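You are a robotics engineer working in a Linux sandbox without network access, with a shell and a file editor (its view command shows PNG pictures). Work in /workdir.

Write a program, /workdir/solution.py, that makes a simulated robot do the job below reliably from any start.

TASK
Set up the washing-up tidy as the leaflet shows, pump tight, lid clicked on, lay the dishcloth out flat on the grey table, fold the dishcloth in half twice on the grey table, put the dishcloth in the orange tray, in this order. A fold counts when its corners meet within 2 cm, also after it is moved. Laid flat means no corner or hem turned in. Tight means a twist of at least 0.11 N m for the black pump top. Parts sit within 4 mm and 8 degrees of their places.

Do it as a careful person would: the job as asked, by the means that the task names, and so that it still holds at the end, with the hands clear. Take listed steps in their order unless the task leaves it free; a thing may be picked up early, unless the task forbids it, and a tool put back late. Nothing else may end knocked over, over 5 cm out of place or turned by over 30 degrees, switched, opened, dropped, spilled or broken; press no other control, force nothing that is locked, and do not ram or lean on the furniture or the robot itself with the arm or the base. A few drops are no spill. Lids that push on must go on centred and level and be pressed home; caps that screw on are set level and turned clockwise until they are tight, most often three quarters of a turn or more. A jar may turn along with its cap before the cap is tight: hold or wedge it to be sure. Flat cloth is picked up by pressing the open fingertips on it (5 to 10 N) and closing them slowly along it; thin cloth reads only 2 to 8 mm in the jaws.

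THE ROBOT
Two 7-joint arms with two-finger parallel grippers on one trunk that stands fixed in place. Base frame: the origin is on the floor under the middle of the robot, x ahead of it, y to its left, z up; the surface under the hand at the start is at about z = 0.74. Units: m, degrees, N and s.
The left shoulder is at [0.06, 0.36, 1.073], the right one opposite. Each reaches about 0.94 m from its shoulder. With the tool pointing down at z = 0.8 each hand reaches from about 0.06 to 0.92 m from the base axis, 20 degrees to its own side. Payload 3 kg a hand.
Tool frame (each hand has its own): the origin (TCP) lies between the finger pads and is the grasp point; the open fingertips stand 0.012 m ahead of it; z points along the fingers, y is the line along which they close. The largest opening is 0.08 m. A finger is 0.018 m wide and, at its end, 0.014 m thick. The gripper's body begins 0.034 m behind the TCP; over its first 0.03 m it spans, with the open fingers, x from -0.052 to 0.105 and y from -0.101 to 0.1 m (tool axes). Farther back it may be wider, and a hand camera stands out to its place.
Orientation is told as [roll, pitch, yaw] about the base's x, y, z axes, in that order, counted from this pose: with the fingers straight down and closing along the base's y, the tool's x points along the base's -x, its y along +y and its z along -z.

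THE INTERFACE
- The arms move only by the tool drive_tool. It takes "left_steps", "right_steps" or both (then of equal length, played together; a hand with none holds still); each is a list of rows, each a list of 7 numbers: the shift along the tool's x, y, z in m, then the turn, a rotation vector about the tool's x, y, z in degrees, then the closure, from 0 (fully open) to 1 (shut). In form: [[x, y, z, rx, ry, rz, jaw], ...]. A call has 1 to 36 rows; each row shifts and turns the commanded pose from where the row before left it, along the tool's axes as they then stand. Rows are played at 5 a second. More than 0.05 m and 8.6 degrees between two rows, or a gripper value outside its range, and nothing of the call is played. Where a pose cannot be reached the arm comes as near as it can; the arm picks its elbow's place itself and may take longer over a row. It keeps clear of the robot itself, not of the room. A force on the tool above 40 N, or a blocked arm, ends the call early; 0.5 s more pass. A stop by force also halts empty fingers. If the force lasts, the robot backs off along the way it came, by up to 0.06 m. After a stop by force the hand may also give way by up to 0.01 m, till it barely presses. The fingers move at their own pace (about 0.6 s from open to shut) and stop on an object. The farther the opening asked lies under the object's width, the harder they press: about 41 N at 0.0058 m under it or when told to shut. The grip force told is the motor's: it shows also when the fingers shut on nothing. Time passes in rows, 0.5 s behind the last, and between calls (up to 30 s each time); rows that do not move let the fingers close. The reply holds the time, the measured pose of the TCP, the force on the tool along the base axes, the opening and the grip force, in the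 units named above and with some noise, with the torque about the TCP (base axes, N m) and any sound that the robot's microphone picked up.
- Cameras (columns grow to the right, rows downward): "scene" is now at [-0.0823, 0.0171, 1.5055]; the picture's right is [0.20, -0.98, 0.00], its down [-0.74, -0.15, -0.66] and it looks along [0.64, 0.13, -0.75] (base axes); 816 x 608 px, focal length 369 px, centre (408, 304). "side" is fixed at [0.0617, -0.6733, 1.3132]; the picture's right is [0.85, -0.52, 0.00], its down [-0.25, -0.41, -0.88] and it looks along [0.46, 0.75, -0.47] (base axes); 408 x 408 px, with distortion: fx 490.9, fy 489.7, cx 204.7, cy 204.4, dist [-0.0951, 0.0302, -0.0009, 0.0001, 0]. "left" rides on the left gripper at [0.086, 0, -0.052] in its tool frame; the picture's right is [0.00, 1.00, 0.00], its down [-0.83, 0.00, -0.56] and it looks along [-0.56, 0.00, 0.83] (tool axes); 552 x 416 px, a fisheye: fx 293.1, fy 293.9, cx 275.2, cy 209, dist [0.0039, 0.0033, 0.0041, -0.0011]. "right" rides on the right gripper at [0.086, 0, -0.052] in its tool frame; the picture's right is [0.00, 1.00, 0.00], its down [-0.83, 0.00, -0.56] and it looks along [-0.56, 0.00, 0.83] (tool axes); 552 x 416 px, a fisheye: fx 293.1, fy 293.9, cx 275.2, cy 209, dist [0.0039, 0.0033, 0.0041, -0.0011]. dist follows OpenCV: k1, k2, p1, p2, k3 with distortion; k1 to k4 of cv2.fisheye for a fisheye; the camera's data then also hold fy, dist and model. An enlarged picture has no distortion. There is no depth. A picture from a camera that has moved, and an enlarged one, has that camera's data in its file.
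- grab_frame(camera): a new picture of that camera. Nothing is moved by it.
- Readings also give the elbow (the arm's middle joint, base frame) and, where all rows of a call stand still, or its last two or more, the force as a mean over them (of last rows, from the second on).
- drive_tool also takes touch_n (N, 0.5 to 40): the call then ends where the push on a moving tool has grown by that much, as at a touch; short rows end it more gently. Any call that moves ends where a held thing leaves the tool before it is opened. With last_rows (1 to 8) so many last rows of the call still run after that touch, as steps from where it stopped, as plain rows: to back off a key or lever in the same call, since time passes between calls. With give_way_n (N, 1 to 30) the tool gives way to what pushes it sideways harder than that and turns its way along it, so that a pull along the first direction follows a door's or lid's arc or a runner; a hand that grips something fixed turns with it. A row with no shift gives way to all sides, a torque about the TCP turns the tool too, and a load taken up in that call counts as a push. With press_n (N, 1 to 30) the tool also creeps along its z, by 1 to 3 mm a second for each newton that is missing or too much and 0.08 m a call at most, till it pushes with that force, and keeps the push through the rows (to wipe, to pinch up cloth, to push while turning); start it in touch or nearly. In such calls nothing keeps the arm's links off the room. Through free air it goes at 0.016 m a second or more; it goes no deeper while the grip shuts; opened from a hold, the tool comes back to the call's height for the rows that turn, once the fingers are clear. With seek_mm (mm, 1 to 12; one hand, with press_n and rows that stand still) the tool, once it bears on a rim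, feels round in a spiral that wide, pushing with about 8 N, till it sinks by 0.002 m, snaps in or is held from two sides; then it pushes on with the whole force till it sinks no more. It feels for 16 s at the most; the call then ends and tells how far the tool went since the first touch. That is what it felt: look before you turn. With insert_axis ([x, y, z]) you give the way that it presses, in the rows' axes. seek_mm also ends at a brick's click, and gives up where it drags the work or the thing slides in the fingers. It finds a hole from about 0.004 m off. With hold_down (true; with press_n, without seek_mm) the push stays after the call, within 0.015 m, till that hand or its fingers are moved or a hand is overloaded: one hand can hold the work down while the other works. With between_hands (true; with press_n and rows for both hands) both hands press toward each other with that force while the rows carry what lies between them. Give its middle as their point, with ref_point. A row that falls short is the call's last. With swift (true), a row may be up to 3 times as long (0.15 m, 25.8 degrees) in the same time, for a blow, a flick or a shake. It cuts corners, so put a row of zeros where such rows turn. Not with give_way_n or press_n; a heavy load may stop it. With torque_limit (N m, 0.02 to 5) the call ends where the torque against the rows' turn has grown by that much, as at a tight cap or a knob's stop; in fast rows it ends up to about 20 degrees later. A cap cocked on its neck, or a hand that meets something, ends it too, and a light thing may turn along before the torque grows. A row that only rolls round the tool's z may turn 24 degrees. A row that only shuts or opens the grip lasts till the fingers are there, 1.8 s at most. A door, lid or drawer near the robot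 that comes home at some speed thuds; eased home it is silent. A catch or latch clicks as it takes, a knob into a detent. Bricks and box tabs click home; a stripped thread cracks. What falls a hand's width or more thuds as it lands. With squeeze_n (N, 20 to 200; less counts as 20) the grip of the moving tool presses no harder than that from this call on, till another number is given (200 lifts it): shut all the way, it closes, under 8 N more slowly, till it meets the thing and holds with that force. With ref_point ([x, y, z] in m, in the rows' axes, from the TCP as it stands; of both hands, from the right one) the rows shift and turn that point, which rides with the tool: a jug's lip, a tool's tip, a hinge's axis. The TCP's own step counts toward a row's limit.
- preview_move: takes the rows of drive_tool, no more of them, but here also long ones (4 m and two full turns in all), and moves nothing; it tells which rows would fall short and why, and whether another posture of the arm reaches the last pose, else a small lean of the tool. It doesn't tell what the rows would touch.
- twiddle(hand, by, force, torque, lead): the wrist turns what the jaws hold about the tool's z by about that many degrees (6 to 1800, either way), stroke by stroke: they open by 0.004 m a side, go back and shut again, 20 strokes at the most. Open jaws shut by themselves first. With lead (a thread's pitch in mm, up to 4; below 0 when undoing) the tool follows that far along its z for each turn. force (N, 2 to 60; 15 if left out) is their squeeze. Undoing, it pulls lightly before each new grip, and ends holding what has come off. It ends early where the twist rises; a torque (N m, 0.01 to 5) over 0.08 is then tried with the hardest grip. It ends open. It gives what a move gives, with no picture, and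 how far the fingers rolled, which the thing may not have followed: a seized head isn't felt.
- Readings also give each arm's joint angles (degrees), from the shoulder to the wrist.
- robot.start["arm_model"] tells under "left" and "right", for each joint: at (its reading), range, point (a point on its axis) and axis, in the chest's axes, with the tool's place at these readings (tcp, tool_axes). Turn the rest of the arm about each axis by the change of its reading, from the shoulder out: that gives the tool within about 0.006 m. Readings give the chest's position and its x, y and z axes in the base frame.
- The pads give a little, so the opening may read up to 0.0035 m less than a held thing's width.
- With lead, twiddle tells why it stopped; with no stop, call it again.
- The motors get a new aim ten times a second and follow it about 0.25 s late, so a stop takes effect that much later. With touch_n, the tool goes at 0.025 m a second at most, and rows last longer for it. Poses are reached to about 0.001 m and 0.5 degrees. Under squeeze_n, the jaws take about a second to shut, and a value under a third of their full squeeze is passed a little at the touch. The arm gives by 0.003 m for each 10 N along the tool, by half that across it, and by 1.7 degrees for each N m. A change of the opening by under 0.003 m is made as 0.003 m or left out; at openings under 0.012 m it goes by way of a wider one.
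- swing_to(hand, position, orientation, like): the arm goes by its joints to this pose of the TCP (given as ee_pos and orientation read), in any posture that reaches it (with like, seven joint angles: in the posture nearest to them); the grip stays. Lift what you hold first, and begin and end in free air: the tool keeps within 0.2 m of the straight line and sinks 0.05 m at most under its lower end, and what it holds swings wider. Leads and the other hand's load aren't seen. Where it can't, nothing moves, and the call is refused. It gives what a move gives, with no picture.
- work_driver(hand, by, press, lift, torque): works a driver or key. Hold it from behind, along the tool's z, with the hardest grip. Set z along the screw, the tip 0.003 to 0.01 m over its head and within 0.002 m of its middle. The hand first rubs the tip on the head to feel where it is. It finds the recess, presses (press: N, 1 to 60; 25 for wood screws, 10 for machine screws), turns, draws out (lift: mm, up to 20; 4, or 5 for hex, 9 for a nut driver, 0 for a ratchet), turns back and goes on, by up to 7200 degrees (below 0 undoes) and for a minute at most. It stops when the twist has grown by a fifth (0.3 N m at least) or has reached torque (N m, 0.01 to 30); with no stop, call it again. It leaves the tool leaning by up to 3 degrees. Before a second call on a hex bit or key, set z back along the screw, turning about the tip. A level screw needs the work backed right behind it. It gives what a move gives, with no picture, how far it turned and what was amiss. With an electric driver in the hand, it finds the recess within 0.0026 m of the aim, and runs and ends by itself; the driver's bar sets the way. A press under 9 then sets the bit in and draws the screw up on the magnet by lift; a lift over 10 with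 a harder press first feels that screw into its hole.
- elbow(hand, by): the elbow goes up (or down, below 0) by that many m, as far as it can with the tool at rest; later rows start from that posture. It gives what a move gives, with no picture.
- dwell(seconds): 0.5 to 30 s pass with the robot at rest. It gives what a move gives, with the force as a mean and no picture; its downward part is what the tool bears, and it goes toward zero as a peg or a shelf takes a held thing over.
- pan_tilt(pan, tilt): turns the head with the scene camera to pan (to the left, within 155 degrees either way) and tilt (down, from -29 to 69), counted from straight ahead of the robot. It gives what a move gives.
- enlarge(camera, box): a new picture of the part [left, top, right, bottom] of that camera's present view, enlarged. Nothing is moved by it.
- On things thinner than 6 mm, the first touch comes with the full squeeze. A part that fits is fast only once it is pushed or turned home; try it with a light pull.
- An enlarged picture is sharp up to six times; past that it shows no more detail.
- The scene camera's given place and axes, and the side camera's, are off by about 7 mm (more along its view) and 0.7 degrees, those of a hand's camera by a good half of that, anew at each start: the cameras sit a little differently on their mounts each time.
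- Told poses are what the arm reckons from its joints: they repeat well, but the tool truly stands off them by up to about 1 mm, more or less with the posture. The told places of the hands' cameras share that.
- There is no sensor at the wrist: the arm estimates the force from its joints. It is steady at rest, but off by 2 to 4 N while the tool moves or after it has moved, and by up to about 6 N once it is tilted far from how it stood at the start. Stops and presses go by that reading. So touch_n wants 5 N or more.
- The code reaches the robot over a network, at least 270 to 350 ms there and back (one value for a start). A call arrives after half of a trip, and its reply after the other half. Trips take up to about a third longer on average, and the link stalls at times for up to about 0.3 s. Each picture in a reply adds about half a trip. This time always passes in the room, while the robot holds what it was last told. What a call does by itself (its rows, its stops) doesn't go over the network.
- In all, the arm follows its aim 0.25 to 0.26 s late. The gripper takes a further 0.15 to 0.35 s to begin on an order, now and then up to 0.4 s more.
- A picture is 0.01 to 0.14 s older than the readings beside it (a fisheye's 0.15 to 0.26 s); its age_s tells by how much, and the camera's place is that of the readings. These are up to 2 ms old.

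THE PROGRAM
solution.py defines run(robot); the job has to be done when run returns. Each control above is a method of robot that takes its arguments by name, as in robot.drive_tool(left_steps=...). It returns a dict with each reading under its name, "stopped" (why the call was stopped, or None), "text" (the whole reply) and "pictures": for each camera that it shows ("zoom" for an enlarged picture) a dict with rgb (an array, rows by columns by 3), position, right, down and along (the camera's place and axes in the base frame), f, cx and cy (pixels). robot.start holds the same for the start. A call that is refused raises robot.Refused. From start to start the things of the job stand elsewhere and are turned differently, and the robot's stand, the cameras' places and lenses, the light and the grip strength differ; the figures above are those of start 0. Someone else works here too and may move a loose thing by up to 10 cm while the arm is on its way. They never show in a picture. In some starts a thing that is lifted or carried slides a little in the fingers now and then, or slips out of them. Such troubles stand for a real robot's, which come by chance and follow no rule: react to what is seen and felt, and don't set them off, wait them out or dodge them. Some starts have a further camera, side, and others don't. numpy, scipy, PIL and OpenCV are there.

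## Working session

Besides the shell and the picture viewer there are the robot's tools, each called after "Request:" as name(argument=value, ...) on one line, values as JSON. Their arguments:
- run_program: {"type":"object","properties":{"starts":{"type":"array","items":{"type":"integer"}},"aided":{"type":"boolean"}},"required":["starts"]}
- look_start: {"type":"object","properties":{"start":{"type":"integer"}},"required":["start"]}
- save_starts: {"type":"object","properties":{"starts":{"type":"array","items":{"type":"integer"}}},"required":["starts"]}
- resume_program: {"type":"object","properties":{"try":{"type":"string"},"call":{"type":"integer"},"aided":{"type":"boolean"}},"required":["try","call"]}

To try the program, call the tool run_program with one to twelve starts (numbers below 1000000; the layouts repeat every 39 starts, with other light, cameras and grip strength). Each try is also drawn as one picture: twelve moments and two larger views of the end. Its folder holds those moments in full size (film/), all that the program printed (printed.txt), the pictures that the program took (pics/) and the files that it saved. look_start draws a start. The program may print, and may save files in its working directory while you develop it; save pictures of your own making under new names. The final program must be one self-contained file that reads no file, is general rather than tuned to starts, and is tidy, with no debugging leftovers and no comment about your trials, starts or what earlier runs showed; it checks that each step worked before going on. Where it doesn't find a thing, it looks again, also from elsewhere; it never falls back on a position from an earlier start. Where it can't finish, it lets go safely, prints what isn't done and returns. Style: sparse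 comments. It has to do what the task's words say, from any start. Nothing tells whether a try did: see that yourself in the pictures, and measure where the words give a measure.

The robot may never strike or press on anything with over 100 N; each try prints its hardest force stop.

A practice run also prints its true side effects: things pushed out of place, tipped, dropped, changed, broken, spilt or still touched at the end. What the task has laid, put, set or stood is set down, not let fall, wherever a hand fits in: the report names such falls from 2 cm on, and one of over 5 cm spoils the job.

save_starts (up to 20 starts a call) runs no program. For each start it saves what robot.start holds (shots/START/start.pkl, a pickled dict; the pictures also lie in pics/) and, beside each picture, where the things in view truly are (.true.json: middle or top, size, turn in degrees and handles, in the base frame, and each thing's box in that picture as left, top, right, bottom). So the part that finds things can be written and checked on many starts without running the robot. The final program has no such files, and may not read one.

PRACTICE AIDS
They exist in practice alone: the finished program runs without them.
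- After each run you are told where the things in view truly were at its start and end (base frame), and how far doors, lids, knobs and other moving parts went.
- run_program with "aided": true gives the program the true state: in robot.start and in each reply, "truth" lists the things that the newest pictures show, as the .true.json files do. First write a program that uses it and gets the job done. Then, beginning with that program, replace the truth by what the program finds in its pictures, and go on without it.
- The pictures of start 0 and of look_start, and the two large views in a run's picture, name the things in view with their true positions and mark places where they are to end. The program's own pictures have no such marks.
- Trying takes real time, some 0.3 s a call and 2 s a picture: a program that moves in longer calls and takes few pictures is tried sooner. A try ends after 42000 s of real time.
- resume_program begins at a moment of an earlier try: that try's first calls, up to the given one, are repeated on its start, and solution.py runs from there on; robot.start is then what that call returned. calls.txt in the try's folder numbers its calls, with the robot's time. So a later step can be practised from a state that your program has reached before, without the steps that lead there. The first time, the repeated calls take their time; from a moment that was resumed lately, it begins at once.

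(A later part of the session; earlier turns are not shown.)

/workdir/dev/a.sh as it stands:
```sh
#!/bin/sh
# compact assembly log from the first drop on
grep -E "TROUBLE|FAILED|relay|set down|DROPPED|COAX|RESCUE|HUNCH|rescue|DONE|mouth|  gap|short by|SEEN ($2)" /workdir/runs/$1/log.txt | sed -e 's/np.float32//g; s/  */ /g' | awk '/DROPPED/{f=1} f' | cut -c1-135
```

```bash
cd /workdir; grep -A22 "tin fit 1.04 at .0.719" runs/048_start4061/log.txt | cut -c1-190 | head -24; grep -B12 -m1 "TROUBLE the lid does not" runs/048_start4061/log.txt | cut -c1-170; echo; for s in 4063 4062; do echo == $s; sh dev/a.sh 048_start$s "dish|brush" | awk '/DROPPED dish/{f=1} f' | cut -c1-125 | head -24; done; echo == 4071;  sh dev/a.sh 048_start4071 pump | awk '/DROPPED pump/{f=1} f' | cut -c1-125 | grep -v "short by" | head -16
```

```text
   SEEN tin fit 1.04 at [0.719  0.3992 0.746 ] yaw -10 moved [ 0.1 -0.2] err [-0.  -0.8] true yaw 91 tilt 0 foot 0.746
  #437 t1072.7 drive[1]  L[0.7189,0.3991,0.8786] o[-0.2,0.1,-110.1] F[-1.2,-0.4,-2.2] T[0.06,-0.14,-0.29] g0.0433  
  #438 t1074.9 drive[2] {'touch_n': 8} L[0.719,0.3995,0.8454] o[-0.2,0.1,-110.1] F[0.2,-1.3,-0.8] T[0.09,0.03,-0.09] g0.0433  
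  #439 t1076.2 drive[4] {'touch_n': 6} L[0.7197,0.3987,0.8422] o[-0.2,0.1,-110.1] F[0.0,-1.3,-0.9] T[0.06,0.11,-0.06] g0.0433 STOP:row 3 (left hand): touch 
   short by 0.0087
  #440 t1078.5 drive[7] {'touch_n': 6} L[0.7193,0.4001,0.8425] o[-0.2,0.1,-110.1] F[-1.1,-1.4,-1.4] T[0.13,-0.15,-0.13] g0.0433 STOP:row 7 (left hand): touch 
  #441 t1080.4 drive[7] {'touch_n': 6} L[0.7179,0.3988,0.8422] o[-0.2,0.2,-110.1] F[-0.5,-1.5,0.4] T[0.25,-0.31,-0.2] g0.0433 STOP:row 6 (left hand): touch 
  #442 t1082.7 drive[7] {'touch_n': 6} L[0.7203,0.3988,0.8418] o[-0.2,0.1,-110.1] F[-0.2,-1.5,-1.6] T[0.12,0.0,-0.15] g0.0433 STOP:row 7 (left hand): touch {'heard': 'snap'}
  #443 t1084.9 drive[7] {'touch_n': 6} L[0.7181,0.3997,0.8414] o[-0.2,0.1,-110.1] F[-1.5,-1.8,-1.4] T[0.16,-0.23,-0.23] g0.0433 STOP:row 7 (left hand): touch 
  #444 t1087.3 drive[7] {'touch_n': 6} L[0.7183,0.3995,0.8414] o[-0.2,0.2,-110.1] F[-1.0,0.4,-0.3] T[-0.22,-0.18,-0.06] g0.0433 STOP:row 7 (left hand): touch 
  #445 t1089.5 drive[7] {'touch_n': 6} L[0.72,0.3989,0.8415] o[-0.2,0.2,-110.1] F[-1.0,-0.6,-1.2] T[0.07,-0.02,-0.04] g0.0433 STOP:row 7 (left hand): touch 
  #446 t1091.8 drive[7] {'touch_n': 6} L[0.7205,0.4002,0.8416] o[-0.2,0.2,-110.1] F[-0.1,-1.9,-0.7] T[0.19,-0.1,-0.11] g0.0433 STOP:row 7 (left hand): touch 
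  #447 t1093.8 drive[7] {'touch_n': 6} L[0.7184,0.4018,0.8418] o[0.0,0.0,-110.1] F[0.0,-2.8,-0.2] T[0.29,0.04,-0.13] g0.0433 STOP:row 6 (left hand): touch 
  #448 t1096.1 drive[7] {'touch_n': 6} L[0.7193,0.3966,0.8412] o[0.0,0.1,-110.1] F[1.1,-2.3,-1.5] T[0.25,0.03,-0.04] g0.0433 STOP:row 7 (left hand): touch 
  #449 t1098.3 drive[7] {'touch_n': 6} L[0.7172,0.3978,0.8412] o[0.0,0.1,-110.1] F[1.8,-2.6,0.4] T[0.22,0.16,-0.11] g0.0433 STOP:row 7 (left hand): touch 
  #450 t1100.6 drive[7] {'touch_n': 6} L[0.7197,0.4018,0.8419] o[0.0,0.0,-110.1] F[-0.4,-2.2,0.1] T[0.19,0.01,-0.09] g0.0433 STOP:row 7 (left hand): touch 
  #451 t1102.8 drive[7] {'touch_n': 6} L[0.7177,0.3972,0.8411] o[0.0,0.1,-110.1] F[1.3,-0.8,0.5] T[0.12,0.11,-0.1] g0.0433 STOP:row 7 (left hand): touch 
  #452 t1105.1 drive[7] {'touch_n': 6} L[0.7209,0.3985,0.8412] o[0.0,0.1,-110.1] F[0.6,-0.8,0.4] T[0.06,0.16,0.0] g0.0433 STOP:row 7 (left hand): touch 
  #453 t1107.5 drive[7] {'touch_n': 6} L[0.7178,0.3996,0.8411] o[0.1,0.1,-110.1] F[0.0,-0.6,0.1] T[-0.05,-0.16,-0.09] g0.0433 STOP:row 7 (left hand): touch 
  #454 t1109.7 drive[7] {'touch_n': 6} L[0.7205,0.3995,0.8415] o[0.0,0.0,-110.1] F[-1.4,-1.0,-1.0] T[-0.09,-0.07,-0.08] g0.0433 STOP:row 7 (left hand): touch 
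  #455 t1111.8 drive[7] {'touch_n': 6} L[0.7172,0.3994,0.8412] o[0.1,0.1,-110.1] F[2.6,-1.9,0.6] T[0.07,0.07,-0.01] g0.0433 STOP:row 6 (left hand): touch 
  #456 t1114.2 drive[7] {'touch_n': 6} L[0.7175,0.4007,0.8414] o[0.0,0.0,-110.1] F[2.0,-2.2,-1.1] T[0.11,0.07,-0.01] g0.0433 STOP:row 7 (left hand): touch 
  #457 t1116.2 drive[7] {'touch_n': 6} L[0.7195,0.3977,0.8413] o[-0.1,0.1,-110.1] F[0.8,-0.9,0.1] T[0.01,0.12,-0.13] g0.0433 STOP:row 6 (left hand): touch 
  #458 t1118.3 drive[7] {'touch_n': 6} L[0.7214,0.4015,0.8418] o[0.0,0.0,-110.1] F[-0.7,-1.2,0.9] T[0.0,-0.15,-0.22] g0.0433 STOP:row 6 (left hand): touch 
  #459 t1120.3 drive[7] {'touch_n': 6} L[0.7193,0.4023,0.842] o[0.0,0.0,-110.1] F[1.3,-1.1,0.7] T[0.08,0.07,-0.29] g0.0433 STOP:row 6 (left hand): touch 
  #460 t1122.6 drive[7] {'touch_n': 6} L[0.7196,0.3963,0.8411] o[0.0,0.1,-110.1] F[-0.4,-0.5,1.2] T[0.09,-0.05,-0.03] g0.0433 STOP:row 7 (left hand): touch 
  #461 t1124.9 drive[7] {'touch_n': 6} L[0.7166,0.3968,0.8411] o[0.1,0.1,-110.1] F[0.6,-0.6,1.0] T[0.03,-0.03,-0.18] g0.0433 STOP:row 7 (left hand): touch 
  #462 t1127.1 drive[7] {'touch_n': 6} L[0.7196,0.4024,0.8418] o[0.0,0.0,-110.1] F[-0.1,-2.2,0.4] T[0.1,-0.04,-0.16] g0.0433 STOP:row 6 (left hand): touch 
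  #463 t1129.5 drive[7] {'touch_n': 6} L[0.7178,0.3962,0.8412] o[0.0,0.1,-110.1] F[-0.6,-0.9,0.7] T[0.01,-0.07,-0.03] g0.0433 STOP:row 7 (left hand): touch 
  #464 t1131.6 drive[7] {'touch_n': 6} L[0.7219,0.4001,0.8417] o[-0.1,0.0,-110.1] F[-0.2,-0.2,0.3] T[-0.08,-0.1,-0.24] g0.0433 STOP:row 6 (left hand): touch 
  #465 t1133.8 drive[7] {'touch_n': 6} L[0.7185,0.4022,0.8417] o[0.1,0.0,-110.1] F[0.5,-1.6,0.1] T[0.01,0.08,-0.16] g0.0433 STOP:row 7 (left hand): touch 
  #466 t1136.0 drive[7] {'touch_n': 6} L[0.7189,0.3964,0.8416] o[-0.3,0.1,-110.1] F[-1.0,-0.4,-0.7] T[-0.02,0.01,-0.2] g0.0433 STOP:row 6 (left hand): touch 
  #467 t1138.0 drive[7] {'touch_n': 6} L[0.7166,0.3979,0.8415] o[-0.2,0.1,-110.1] F[1.3,-0.9,0.2] T[0.06,0.23,-0.08] g0.0433 STOP:row 6 (left hand): touch 
  #468 t1140.1 drive[7] {'touch_n': 6} L[0.7219,0.3985,0.8416] o[-0.3,0.1,-110.1] F[-1.8,-0.4,-0.4] T[0.1,-0.3,-0.12] g0.0433 STOP:row 6 (left hand): touch 
  #469 t1142.6 drive[7] {'touch_n': 6} L[0.7165,0.3998,0.8412] o[-0.2,0.1,-110.1] F[0.0,0.3,-1.2] T[-0.09,-0.21,0.0] g0.0433 STOP:row 7 (left hand): touch 
TROUBLE the lid does not go into its place

== 4063
DROPPED dish in swing [0.6496 0.3876 0.8921]
TROUBLE dropped dish
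 SEEN dish fit 0.94 at [0.7298 0.3541 0.768 ] yaw 133 err [ 14.8 -13.9] true yaw -108 tilt 154 foot 0.741
 HUNCH dish [0.7116 0.366 0.74 ] along 101 score 0.94
 SEEN brush fit 1.41 at [0.4252 0.353 0.74 ] yaw 0 err [-0.8 -0. ] true yaw -134 tilt 0 foot 0.740
 SEEN dish fit 1.45 at [0.7306 0.3705 0.768 ] yaw -177 err [15.6 2.5] true yaw -108 tilt 154 foot 0.741
 SEEN dish fit 9.00 at [0.7279 0.3779 0.768 ] yaw -144 err [12.9 9.9] true yaw -108 tilt 154 foot 0.741
 mouth light 0.13 rim -0.48 at -144 facing 0.60
RESCUE dish [0.7166 0.3698 0.78 ] 11.4
 short by -0.0059
 gap 0.0601
PLAN set down [0.569 0.2695 0.76 ] 2.1
 short by 0.0106
TROUBLE the dish cannot be reached
 SEEN dish fit 1.34 at [0.5695 0.2658 0.74 ] yaw 0 err [-1.5 -0.2] true yaw -158 tilt 180 foot 0.740
 SEEN brush fit 1.40 at [0.4255 0.3531 0.74 ] yaw 0 err [-0.5 0.1] true yaw -134 tilt 0 foot 0.740
 SEEN dish fit 0.41 at [0.5699 0.2647 0.74 ] yaw 0 moved [ 0.4 -1.1] err [-1.1 -1.3] true yaw -158 tilt 180 foot 0.740
TROUBLE the dish is not where it was
 SEEN dish fit 1.30 at [0.5693 0.2658 0.74 ] yaw 0 err [-1.7 -0.2] true yaw -158 tilt 180 foot 0.740
 SEEN brush fit 1.41 at [0.4254 0.3531 0.74 ] yaw 0 err [-0.6 0.1] true yaw -134 tilt 0 foot 0.740
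 SEEN dish fit 0.49 at [0.5707 0.2651 0.74 ] yaw 0 moved [ 1.4 -0.7] err [-0.3 -0.9] true yaw -158 tilt 180 foot 0.740
TROUBLE the dish is not where it was
 SEEN dish fit 1.29 at [0.5693 0.2659 0.74 ] yaw 0 err [-1.7 -0.1] true yaw -158 tilt 180 foot 0.740
 SEEN brush fit 1.41 at [0.4255 0.3533 0.74 ] yaw 0 err [-0.5 0.3] true yaw -134 tilt 0 foot 0.740
== 4062
DROPPED dish in swing [0.6931 0.3213 0.8906]
TROUBLE dropped dish
 SEEN dish fit 1.20 at [0.7129 0.2917 0.746 ] yaw 0 err [ 2.9 -0.3] true yaw 65 tilt 19 foot 0.742
 SEEN brush fit 1.39 at [0.6132 0.1955 0.74 ] yaw 0 err [ 0.2 -0.5] true yaw -21 tilt 0 foot 0.740
 SEEN brush fit 1.14 at [0.6123 0.1954 0.74 ] yaw 0 moved [-0.9 -0.2] err [-0.7 -0.6] true yaw -21 tilt 0 foot 0.740
 gap 0.0316
DROPPED brush in swing [0.6589 0.24 0.912 ]
TROUBLE dropped brush
 SEEN brush fit 0.76 at [0.5301 0.3906 0.7635] yaw -89 err [228.1 336.6] true yaw 84 tilt 0 foot 0.000
 HUNCH brush [0.7513 0.3576 0.74 ] along 94 score 0.12
 SEEN brush fit 0.77 at [0.5344 0.3847 0.7635] yaw -96 err [232.4 330.7] true yaw 84 tilt 0 foot 0.000
 HUNCH brush [0.5339 0.3944 0.74 ] along 160 score 0.15
 SEEN brush fit 0.78 at [0.5294 0.3888 0.7635] yaw -88 err [227.4 334.8] true yaw 84 tilt 0 foot 0.000
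 HUNCH brush [0.7382 0.1957 0.74 ] along -135 score 0.15
RESCUE brush [0.5306 0.3568 0.768 ] 3.9
 short by -0.0061
 gap 0.0493
PLAN set down [0.5355 0.218 0.76 ] 2.2
 short by 0.0048
 SEEN brush fit 0.83 at [0.5206 0.1924 0.7635] yaw 64 err [218.6 138.4] true yaw 84 tilt 0 foot 0.000
 HUNCH brush [0.7503 0.3643 0.74 ] along 96 score 0.12
 SEEN brush fit 0.74 at [0.5618 0.2386 0.7635] yaw -155 err [259.8 184.6] true yaw 84 tilt 0 foot 0.000
 HUNCH brush [0.7518 0.3663 0.74 ] along 92 score 0.12
 SEEN brush fit 0.76 at [0.5234 0.1952 0.7635] yaw 68 err [221.4 141.2] true yaw 84 tilt 0 foot 0.000
== 4071
DROPPED pump in swing [0.6024 0.359 0.932 ]
TROUBLE dropped pump
 SEEN pump fit 1.86 at [0.5097 0.5429 0.776 ] yaw -14 err [-2.1 1.6] true yaw 136 tilt 108 foot 0.727
 rescue failed there is no free way for the left arm
TROUBLE the pump cannot be reached
 SEEN pump fit 1.87 at [0.5095 0.5428 0.776 ] yaw -14 err [-2.3 1.5] true yaw 136 tilt 108 foot 0.727
 rescue failed there is no free way for the left arm
TROUBLE the pump cannot be reached
 SEEN pump fit 1.90 at [0.5095 0.5428 0.776 ] yaw -14 err [-2.3 1.5] true yaw 136 tilt 108 foot 0.727
 rescue failed there is no free way for the left arm
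 SEEN pump fit 1.88 at [0.5095 0.5429 0.776 ] yaw -14 err [-2.3 1.5] true yaw 136 tilt 108 foot 0.727
 rescue failed there is no free way for the left arm
TROUBLE the pump cannot be reached
 SEEN pump fit 1.86 at [0.5098 0.543 0.776 ] yaw -14 err [-2.1 1.5] true yaw 136 tilt 108 foot 0.727
 rescue failed there is no free way for the left arm
 SEEN pump fit 1.87 at [0.5098 0.543 0.776 ] yaw -14 err [-2.1 1.5] true yaw 136 tilt 108 foot 0.727
```

```bash
cd /workdir; cat dev/r_res.py; grep -n "WILL\|lid" runs/048_start4061/log.txt | cut -c1-150 | tail -22 | head -12; grep -n "^#\|^ *[0-9]" runs/048_start4073/calls.txt | sed -n '33,38p' | cut -c1-120
```

```text
def restore(robot, src, n):
    resumed(robot)
    K = []
    with open('/workdir/runs/%s/sights.pkl' % src, 'rb') as f:
        with suppress(EOFError):
            while True: K.append(pickle.load(f))
    K = [k for k in K if k['n'] <= n]
    body, room = Body(robot), Room()
    eyes = Eyes(body, room); k = K[-1]
    eyes.mount, eyes.grey, room.things, (room.front, room.wall), room.fitted = k['mount'], k['grey'], {a: Pose(*b) for a, b in k['things'].items()}, k['edges'], k['fitted']
    return body, room, eyes
SHOTS = []
def peek(body, hand, text):
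    r = body.call('grab_frame', camera='scene'); C = true_cloth()[0]
    im = np.asarray(body.call('grab_frame', camera=hand.name)['pictures'][hand.name]['rgb'], np.uint8)[150:400, 130:420, ::-1].copy()
    cv2.putText(im, text, (5, 20), 0, 0.6, (0, 255, 255), 2); SHOTS.append(im)
    ims = SHOTS + [0 * im] * (-len(SHOTS) % 6); cv2.imwrite('/tmp/peek.png', np.vstack([np.hstack(ims[i:i + 6]) for i in range(0, len(ims), 6)]))
    print(text, 'gap %.1f' % (1000 * hand.gap), ' '.join('(%.0f %.0f %.0f)' % tuple(1000 * c) for c in (C - hand.pos) @ hand.axes), 'z', np.round(1000 * (C[:, 2] - TABLE)), 'max %.0f' % (1000 * norm(C[:, None] - C).max()))
_perform = Crew.perform
def perform(self, plan, first, last=None, **options):
    hand = next(iter(plan)); last = last or len(plan[hand].steps); stopped = False
    cuts = [first] + [c for c in CUTS if first < c < last] + [last]
    for a, b in zip(cuts, cuts[1:]):
        stopped = stopped or _perform(self, plan, a, b, **options)
        if b in CUTS: peek(self.body, hand, str(b))
    return stopped
Crew.perform = perform
def run(robot):
    src, n, CUTS[:] = open('/workdir/dev/res.txt').read().split()[0], int(open('/workdir/dev/res.txt').read().split()[1]), map(int, open('/workdir/dev/res.txt').read().split()[2:])
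    body, room, eyes = restore(robot, src, n)
    body.call('grab_frame', camera='scene'); C = true_cloth()[0]
    room.cloth = balls(C.mean(0) + (0.1, 0, 0), 0.02)
    w = Laundry(body, room, eyes); w.home = room.things['tray']
    quad = w.look().quad(); quad = np.roll(quad, -quad[:, 0].argmin(), 0); quad[0, 0] = min(quad[0, 0], room.front - 0.008 - w.overhang)
    w.check_shape(w.lay_in(quad))
    C = true_cloth()[0]; print('end', np.round(1000 * (C - C.mean(0))).tolist(), 'max %.0f' % (1000 * norm(C[:, None] - C).max()))
CUTS = []
857:RESCUE lid [0.5343 0.1742 0.78  ] 3.0
879:   guesses [('lid', np.float32(0.45)), ('lid', np.float32(0.38)), ('lid', np.float32(0.12)), ('lid', np.float32(0.14))]
880:   SEEN lid fit 0.75 at [0.5465 0.3695 0.74  ] yaw 0 err [ 14.5 176.5] true yaw 110 tilt 0 foot 0.808
881:   HUNCH lid [0.5288 0.1789 0.74  ] along 122 score 0.71
889:   guesses [('lid', np.float32(0.46)), ('lid', np.float32(0.26)), ('lid', np.float32(0.03)), ('lid', np.float32(-0.01))]
890:   SEEN lid fit 0.76 at [0.5315 0.193  0.74  ] yaw 0 err [-0.5  0. ] true yaw 110 tilt 0 foot 0.808
891:   HUNCH lid [0.5335 0.191  0.74  ] along 135 score 0.72
898:   guesses [('lid', np.float32(0.41)), ('lid', np.float32(0.27)), ('lid', np.float32(0.13)), ('lid', np.float32(0.13))]
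899:   SEEN lid fit 0.69 at [0.5252 0.1572 0.74  ] yaw 0 err [ -6.8 -35.8] true yaw 110 tilt 0 foot 0.808
900:   HUNCH lid [0.5287 0.1733 0.74  ] along -170 score 0.75
903:RESCUE lid [0.5287 0.1733 0.768 ] 2.6
911:COAX lid [0.5287 0.1733 0.7875] [-0.06  0.    0.  ] -8.4
33:33 89.4 s enlarge
34:34 110.4 s drive_tool
35:35 113.0 s swing_to
36:36 117.7 s drive_tool
37:37 120.0 s drive_tool
38:38 121.0 s drive_tool
```

```bash
cd /workdir; ls; ls dev src; wc -l src/*; cat dev/b.sh; cat dev/r_mix.py; cat dev/r_res.py
```

```text
dev
pics
runs
shots
solution.py
src
start0
dev:
__pycache__
a.sh
aided.py
asm0.py
b.sh
build.py
bx.sh
c1.py
c1b.py
c2.py
c3.py
c4.py
cl0.py
cl1.py
cl2.py
cl3.py
cl4.py
data.py
devhead.py
ds.py
e_sheet_old.py
exp1.py
f1.py
f2.py
fake.py
fits.py
folds.py
fp.py
g.sh
g1.py
h.sh
inh.py
k1.py
k2.py
keep.py
kin0.py
ks.py
lay.py
lay2.py
lay3.py
lg.sh
lib0.py
mod.py
mounts.pkl
mv.py
obs0.pkl
obs1.pkl
p1.py
p10.py
p2.py
p3.py
p4.py
p5.py
p6.py
p7.py
p8.py
p9.py
pic.py
plan_view.py
ps.py
q.py
q1.py
q10.py
q11.py
q12.py
q13.py
q14.py
q15.py
q16.py
q17.py
q2.py
q3.py
q4.py
q5.py
q6.py
q7.py
q8.py
q9.py
r_asm.py
r_cloth.py
r_exp.py
r_lie.py
r_mix.py
r_res.py
r_scoop.py
rec.py
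res.txt
s1.py
s2.py
s3.py
s4.py
s5.py
s6.py
seen.pkl
sh1.py
sheet.py
short.py
surveys.py
t1.py
t2.py
t3.py
told.py
tr.py
truth.py
tw.py
tw2.py
tw3.py
v
v1.py
v10.py
v11.py
v12.py
v13.py
v14.py
v15.py
v16.py
v17.py
v18.py
v19.py
v2.py
v20.py
v21.py
v22.py
v23.py
v24.py
v3.py
v4.py
v5.py
v6.py
v7.py
v8.py
v9.py
vd.py
w1.py
w2.py
w3.py
w4.py
w5.py
x.py
x0.py
x1.py
x2.py
y1.py
y2.py
z1.py
z10.py
z11.py
z12.py
z13.py
z14.py
z15.py
z16.py
z2.py
z3.py
z4.py
z5.py
z6.py
z7.py
z8.py
z9.py

src:
a_core.py
b_room.py
c_view.py
d_parts.py
e_sheet.py
f_tidy.py
g_courses.py
g_laundry.py
h_run.py
   460 src/a_core.py
    78 src/b_room.py
    70 src/c_view.py
   423 src/d_parts.py
   153 src/e_sheet.py
   418 src/f_tidy.py
   151 src/g_courses.py
   488 src/g_laundry.py
    18 src/h_run.py
  2259 total
cd /workdir
if [ "$1" = final ]; then python3 dev/build.py final src/a_core.py src/b_room.py src/c_view.py src/e_sheet.py src/d_parts.py src/f_tidy.py src/g_courses.py src/g_laundry.py src/h_run.py
else python3 dev/build.py $2 src/a_core.py src/b_room.py src/c_view.py dev/told.py src/e_sheet.py src/d_parts.py src/f_tidy.py src/g_courses.py src/g_laundry.py src/h_run.py dev/$1.py; fi
_look = Eyes.look
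def look(self, wide=False):
    got = {}
    call = self.body.call
    def spy(control, **a):
        got['r'] = call(control, **a); return got['r']
    self.body.call = spy
    try: sight = _look(self, wide)
    finally: del self.body.call
    if _LOG.get('keep') and 'runs' in os.getcwd():
        p = dict(got['r']['pictures']['left' if wide else 'zoom']); p['rgb'] = cv2.imencode('.png', np.asarray(p['rgb'], np.uint8))[1]
        with open('sights.pkl', 'ab') as f:
            pickle.dump(dict(tag=_LOG['keep'], n=_LOG['n'], wide=wide, picture=p, holder=self.hand.axes, tcp=self.hand.pos, gap=self.hand.gap, mount=self.mount, grey=self.grey,
                             truth={NAMES.get(k, k): v for k, v in _LOG['truth'].items()}, things={k: tuple(v) for k, v in self.room.things.items()},
                             edges=(self.room.front, self.room.wall), fitted=list(self.room.fitted), load=self.hand.load), f)
    return sight
Eyes.look = look
def topple(tidy, name, grip, origin, random):
    hand, room = tidy.hand, tidy.room
    solids, options = room.solids()[1:], []
    for k in range(150):
        yaw = random.uniform(0, 360); foot = origin.pos + random.normal(0, 0.02 + k / 3000, 3) * (1, 1, 0)
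        if foot[0] < room.front + 0.09 or clearance(solids, spheres_of(name, toppled(name, foot + ROUND[name][-1][-1] / 2 * heading(yaw), yaw))) < 0.008: continue
        for roll in range(0, 360, 90):
            pose = Pose(at_height(foot, TABLE + ROUND[name][0][0] * np.sin(np.radians(55))), spin(yaw * UP) @ spin([0, 55, 0]) @ spin(roll * UP))
            options.append((*tool_on(pose, grip), k / 50, yaw))
    station = hand.swing(hand.stations(options, room.solids(), OPEN, 0.1), room.solids())
    tidy.lower(station.pos, 0.008); hand.set_gap(OPEN); tidy.origin, hand.load = None, np.zeros((0, 4))
    hand.move(station.above)
    log('TOPPLED', name, 'toward', round(station.tag))
    return station.tag
_run, _pick = run, Tidy.pick
def pick(self, name, stations, width):
    origin = self.room.things[name]
    grip = _pick(self, name, stations, width)
    if name in _LOG.get('topple', []) and not lies(origin):
        _LOG['topple'].remove(name)
        topple(self, name, grip, origin, np.random.default_rng(start_no()))
        raise Trouble('toppled ' + name)
    return grip
Tidy.pick = pick
_move = Hand.move
def move(self, pos=None, axes=None, step=0.03, **options):
    tidy = _LOG.get('tidy')
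    if tidy and step == 0.02 and tidy.origin and len(self.load) and self.side > 0:
        name = next(n for n in PARTS if n not in tidy.room.things)
        if name in _LOG['drop']:
            _LOG['drop'].remove(name); random = _LOG['random']; room = tidy.room
            own = np.vstack([PALM, finger_spheres(OPEN)])
            for k in range(200):
                tilt = spin(random.uniform(0, 12) * heading(random.uniform(0, 360))) @ self.aim.axes
                if k == 0: swing = random.uniform() < 0.5
                top = self.aim.pos + (RISE if swing else random.uniform(0.07, RISE)) * UP
                end = top + swing * random.uniform(0.3, 1) * at_height(room.seat(name) - top, 0)
                more = 0.04 * unit(end - top) if swing else 0.02 * UP
                if clearance(room.solids(), carried(np.vstack([own, self.load]), np.linspace(top, end + more, 12), tilt)).min() > 0.004: break
            else:
                tilt, end, more = self.aim.axes, top, 0.02 * UP
            _move(self, top, step=0.02); way = self.path(end, tilt, 0.02)
            way += [(p, a, 0.0) for p, a, _ in self.path(end + more, count=2, start=way[-1])]
            self.body.play({self: way + way[-1:] * 2}); self.set_gap(OPEN)
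            log('DROPPED', name, 'in swing' if swing else 'in lift', end)
            raise Trouble('dropped ' + name)
    return _move(self, pos, axes, step, **options)
Hand.move = move
_work = Tidy.work
def work(self):
    if _LOG.get('drop'): _LOG['tidy'] = self
    _work(self)
Tidy.work = work
_scoop = Laundry.scoop
def scoop(self, plan, least):
    _scoop(self, plan, least)
    self.body.call('grab_frame', camera='scene'); C = true_cloth()[0]; left = list(plan)[0]
    log('   SCOOPED', np.round(1000 * (C[np.argsort(C[:, 0])] - left.pos)).astype(int).tolist(), 'span %.0f' % (1000 * norm(left.pos - list(plan)[-1].pos)))
Laundry.scoop = scoop
def run(robot):
    n = start_no(); _LOG['keep'] = 'x'
    _LOG['cap'] = 3200; _LOG['cloth first'] = range(1000, 2000)
    if 2000 <= n < 3000:
        _LOG['topple'] = [['bottle', 'tin'], ['brush', 'tin'], ['bottle', 'brush']][n % 3]; Laundry.work = lambda self: None
    if 4000 <= n < 6000:
        _LOG['random'] = r = np.random.default_rng(n); Laundry.work = lambda self: None
        _LOG['drop'] = list(r.choice(list(PARTS), 4, replace=False, p=np.array([3, 2, 2, 3, 5, 0.3]) / 15.3)); log('WILL DROP', _LOG['drop'])
    if 1000 <= n < 2000: Tidy.work = lambda self: None
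    try: _run(robot)
    except TimeoutError: log('FAILED cap'); print('cap')
    C, op, top = true_cloth()
    print('corners apart %.0f mm, open %.2f' % (1000 * norm(C[:, None] - C).max(), op))

def restore(robot, src, n):
    resumed(robot)
    K = []
    with open('/workdir/runs/%s/sights.pkl' % src, 'rb') as f:
        with suppress(EOFError):
            while True: K.append(pickle.load(f))
    K = [k for k in K if k['n'] <= n]
    body, room = Body(robot), Room()
    eyes = Eyes(body, room); k = K[-1]
    eyes.mount, eyes.grey, room.things, (room.front, room.wall), room.fitted = k['mount'], k['grey'], {a: Pose(*b) for a, b in k['things'].items()}, k['edges'], k['fitted']
    return body, room, eyes
SHOTS = []
def peek(body, hand, text):
    r = body.call('grab_frame', camera='scene'); C = true_cloth()[0]
    im = np.asarray(body.call('grab_frame', camera=hand.name)['pictures'][hand.name]['rgb'], np.uint8)[150:400, 130:420, ::-1].copy()
    cv2.putText(im, text, (5, 20), 0, 0.6, (0, 255, 255), 2); SHOTS.append(im)
    ims = SHOTS + [0 * im] * (-len(SHOTS) % 6); cv2.imwrite('/tmp/peek.png', np.vstack([np.hstack(ims[i:i + 6]) for i in range(0, len(ims), 6)]))
    print(text, 'gap %.1f' % (1000 * hand.gap), ' '.join('(%.0f %.0f %.0f)' % tuple(1000 * c) for c in (C - hand.pos) @ hand.axes), 'z', np.round(1000 * (C[:, 2] - TABLE)), 'max %.0f' % (1000 * norm(C[:, None] - C).max()))
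_perform = Crew.perform
def perform(self, plan, first, last=None, **options):
    hand = next(iter(plan)); last = last or len(plan[hand].steps); stopped = False
    cuts = [first] + [c for c in CUTS if first < c < last] + [last]
    for a, b in zip(cuts, cuts[1:]):
        stopped = stopped or _perform(self, plan, a, b, **options)
        if b in CUTS: peek(self.body, hand, str(b))
    return stopped
Crew.perform = perform
def run(robot):
    src, n, CUTS[:] = open('/workdir/dev/res.txt').read().split()[0], int(open('/workdir/dev/res.txt').read().split()[1]), map(int, open('/workdir/dev/res.txt').read().split()[2:])
    body, room, eyes = restore(robot, src, n)
    body.call('grab_frame', camera='scene'); C = true_cloth()[0]
    room.cloth = balls(C.mean(0) + (0.1, 0, 0), 0.02)
    w = Laundry(body, room, eyes); w.home = room.things['tray']
    quad = w.look().quad(); quad = np.roll(quad, -quad[:, 0].argmin(), 0); quad[0, 0] = min(quad[0, 0], room.front - 0.008 - w.overhang)
    w.check_shape(w.lay_in(quad))
    C = true_cloth()[0]; print('end', np.round(1000 * (C - C.mean(0))).tolist(), 'max %.0f' % (1000 * norm(C[:, None] - C).max()))
CUTS = []
```

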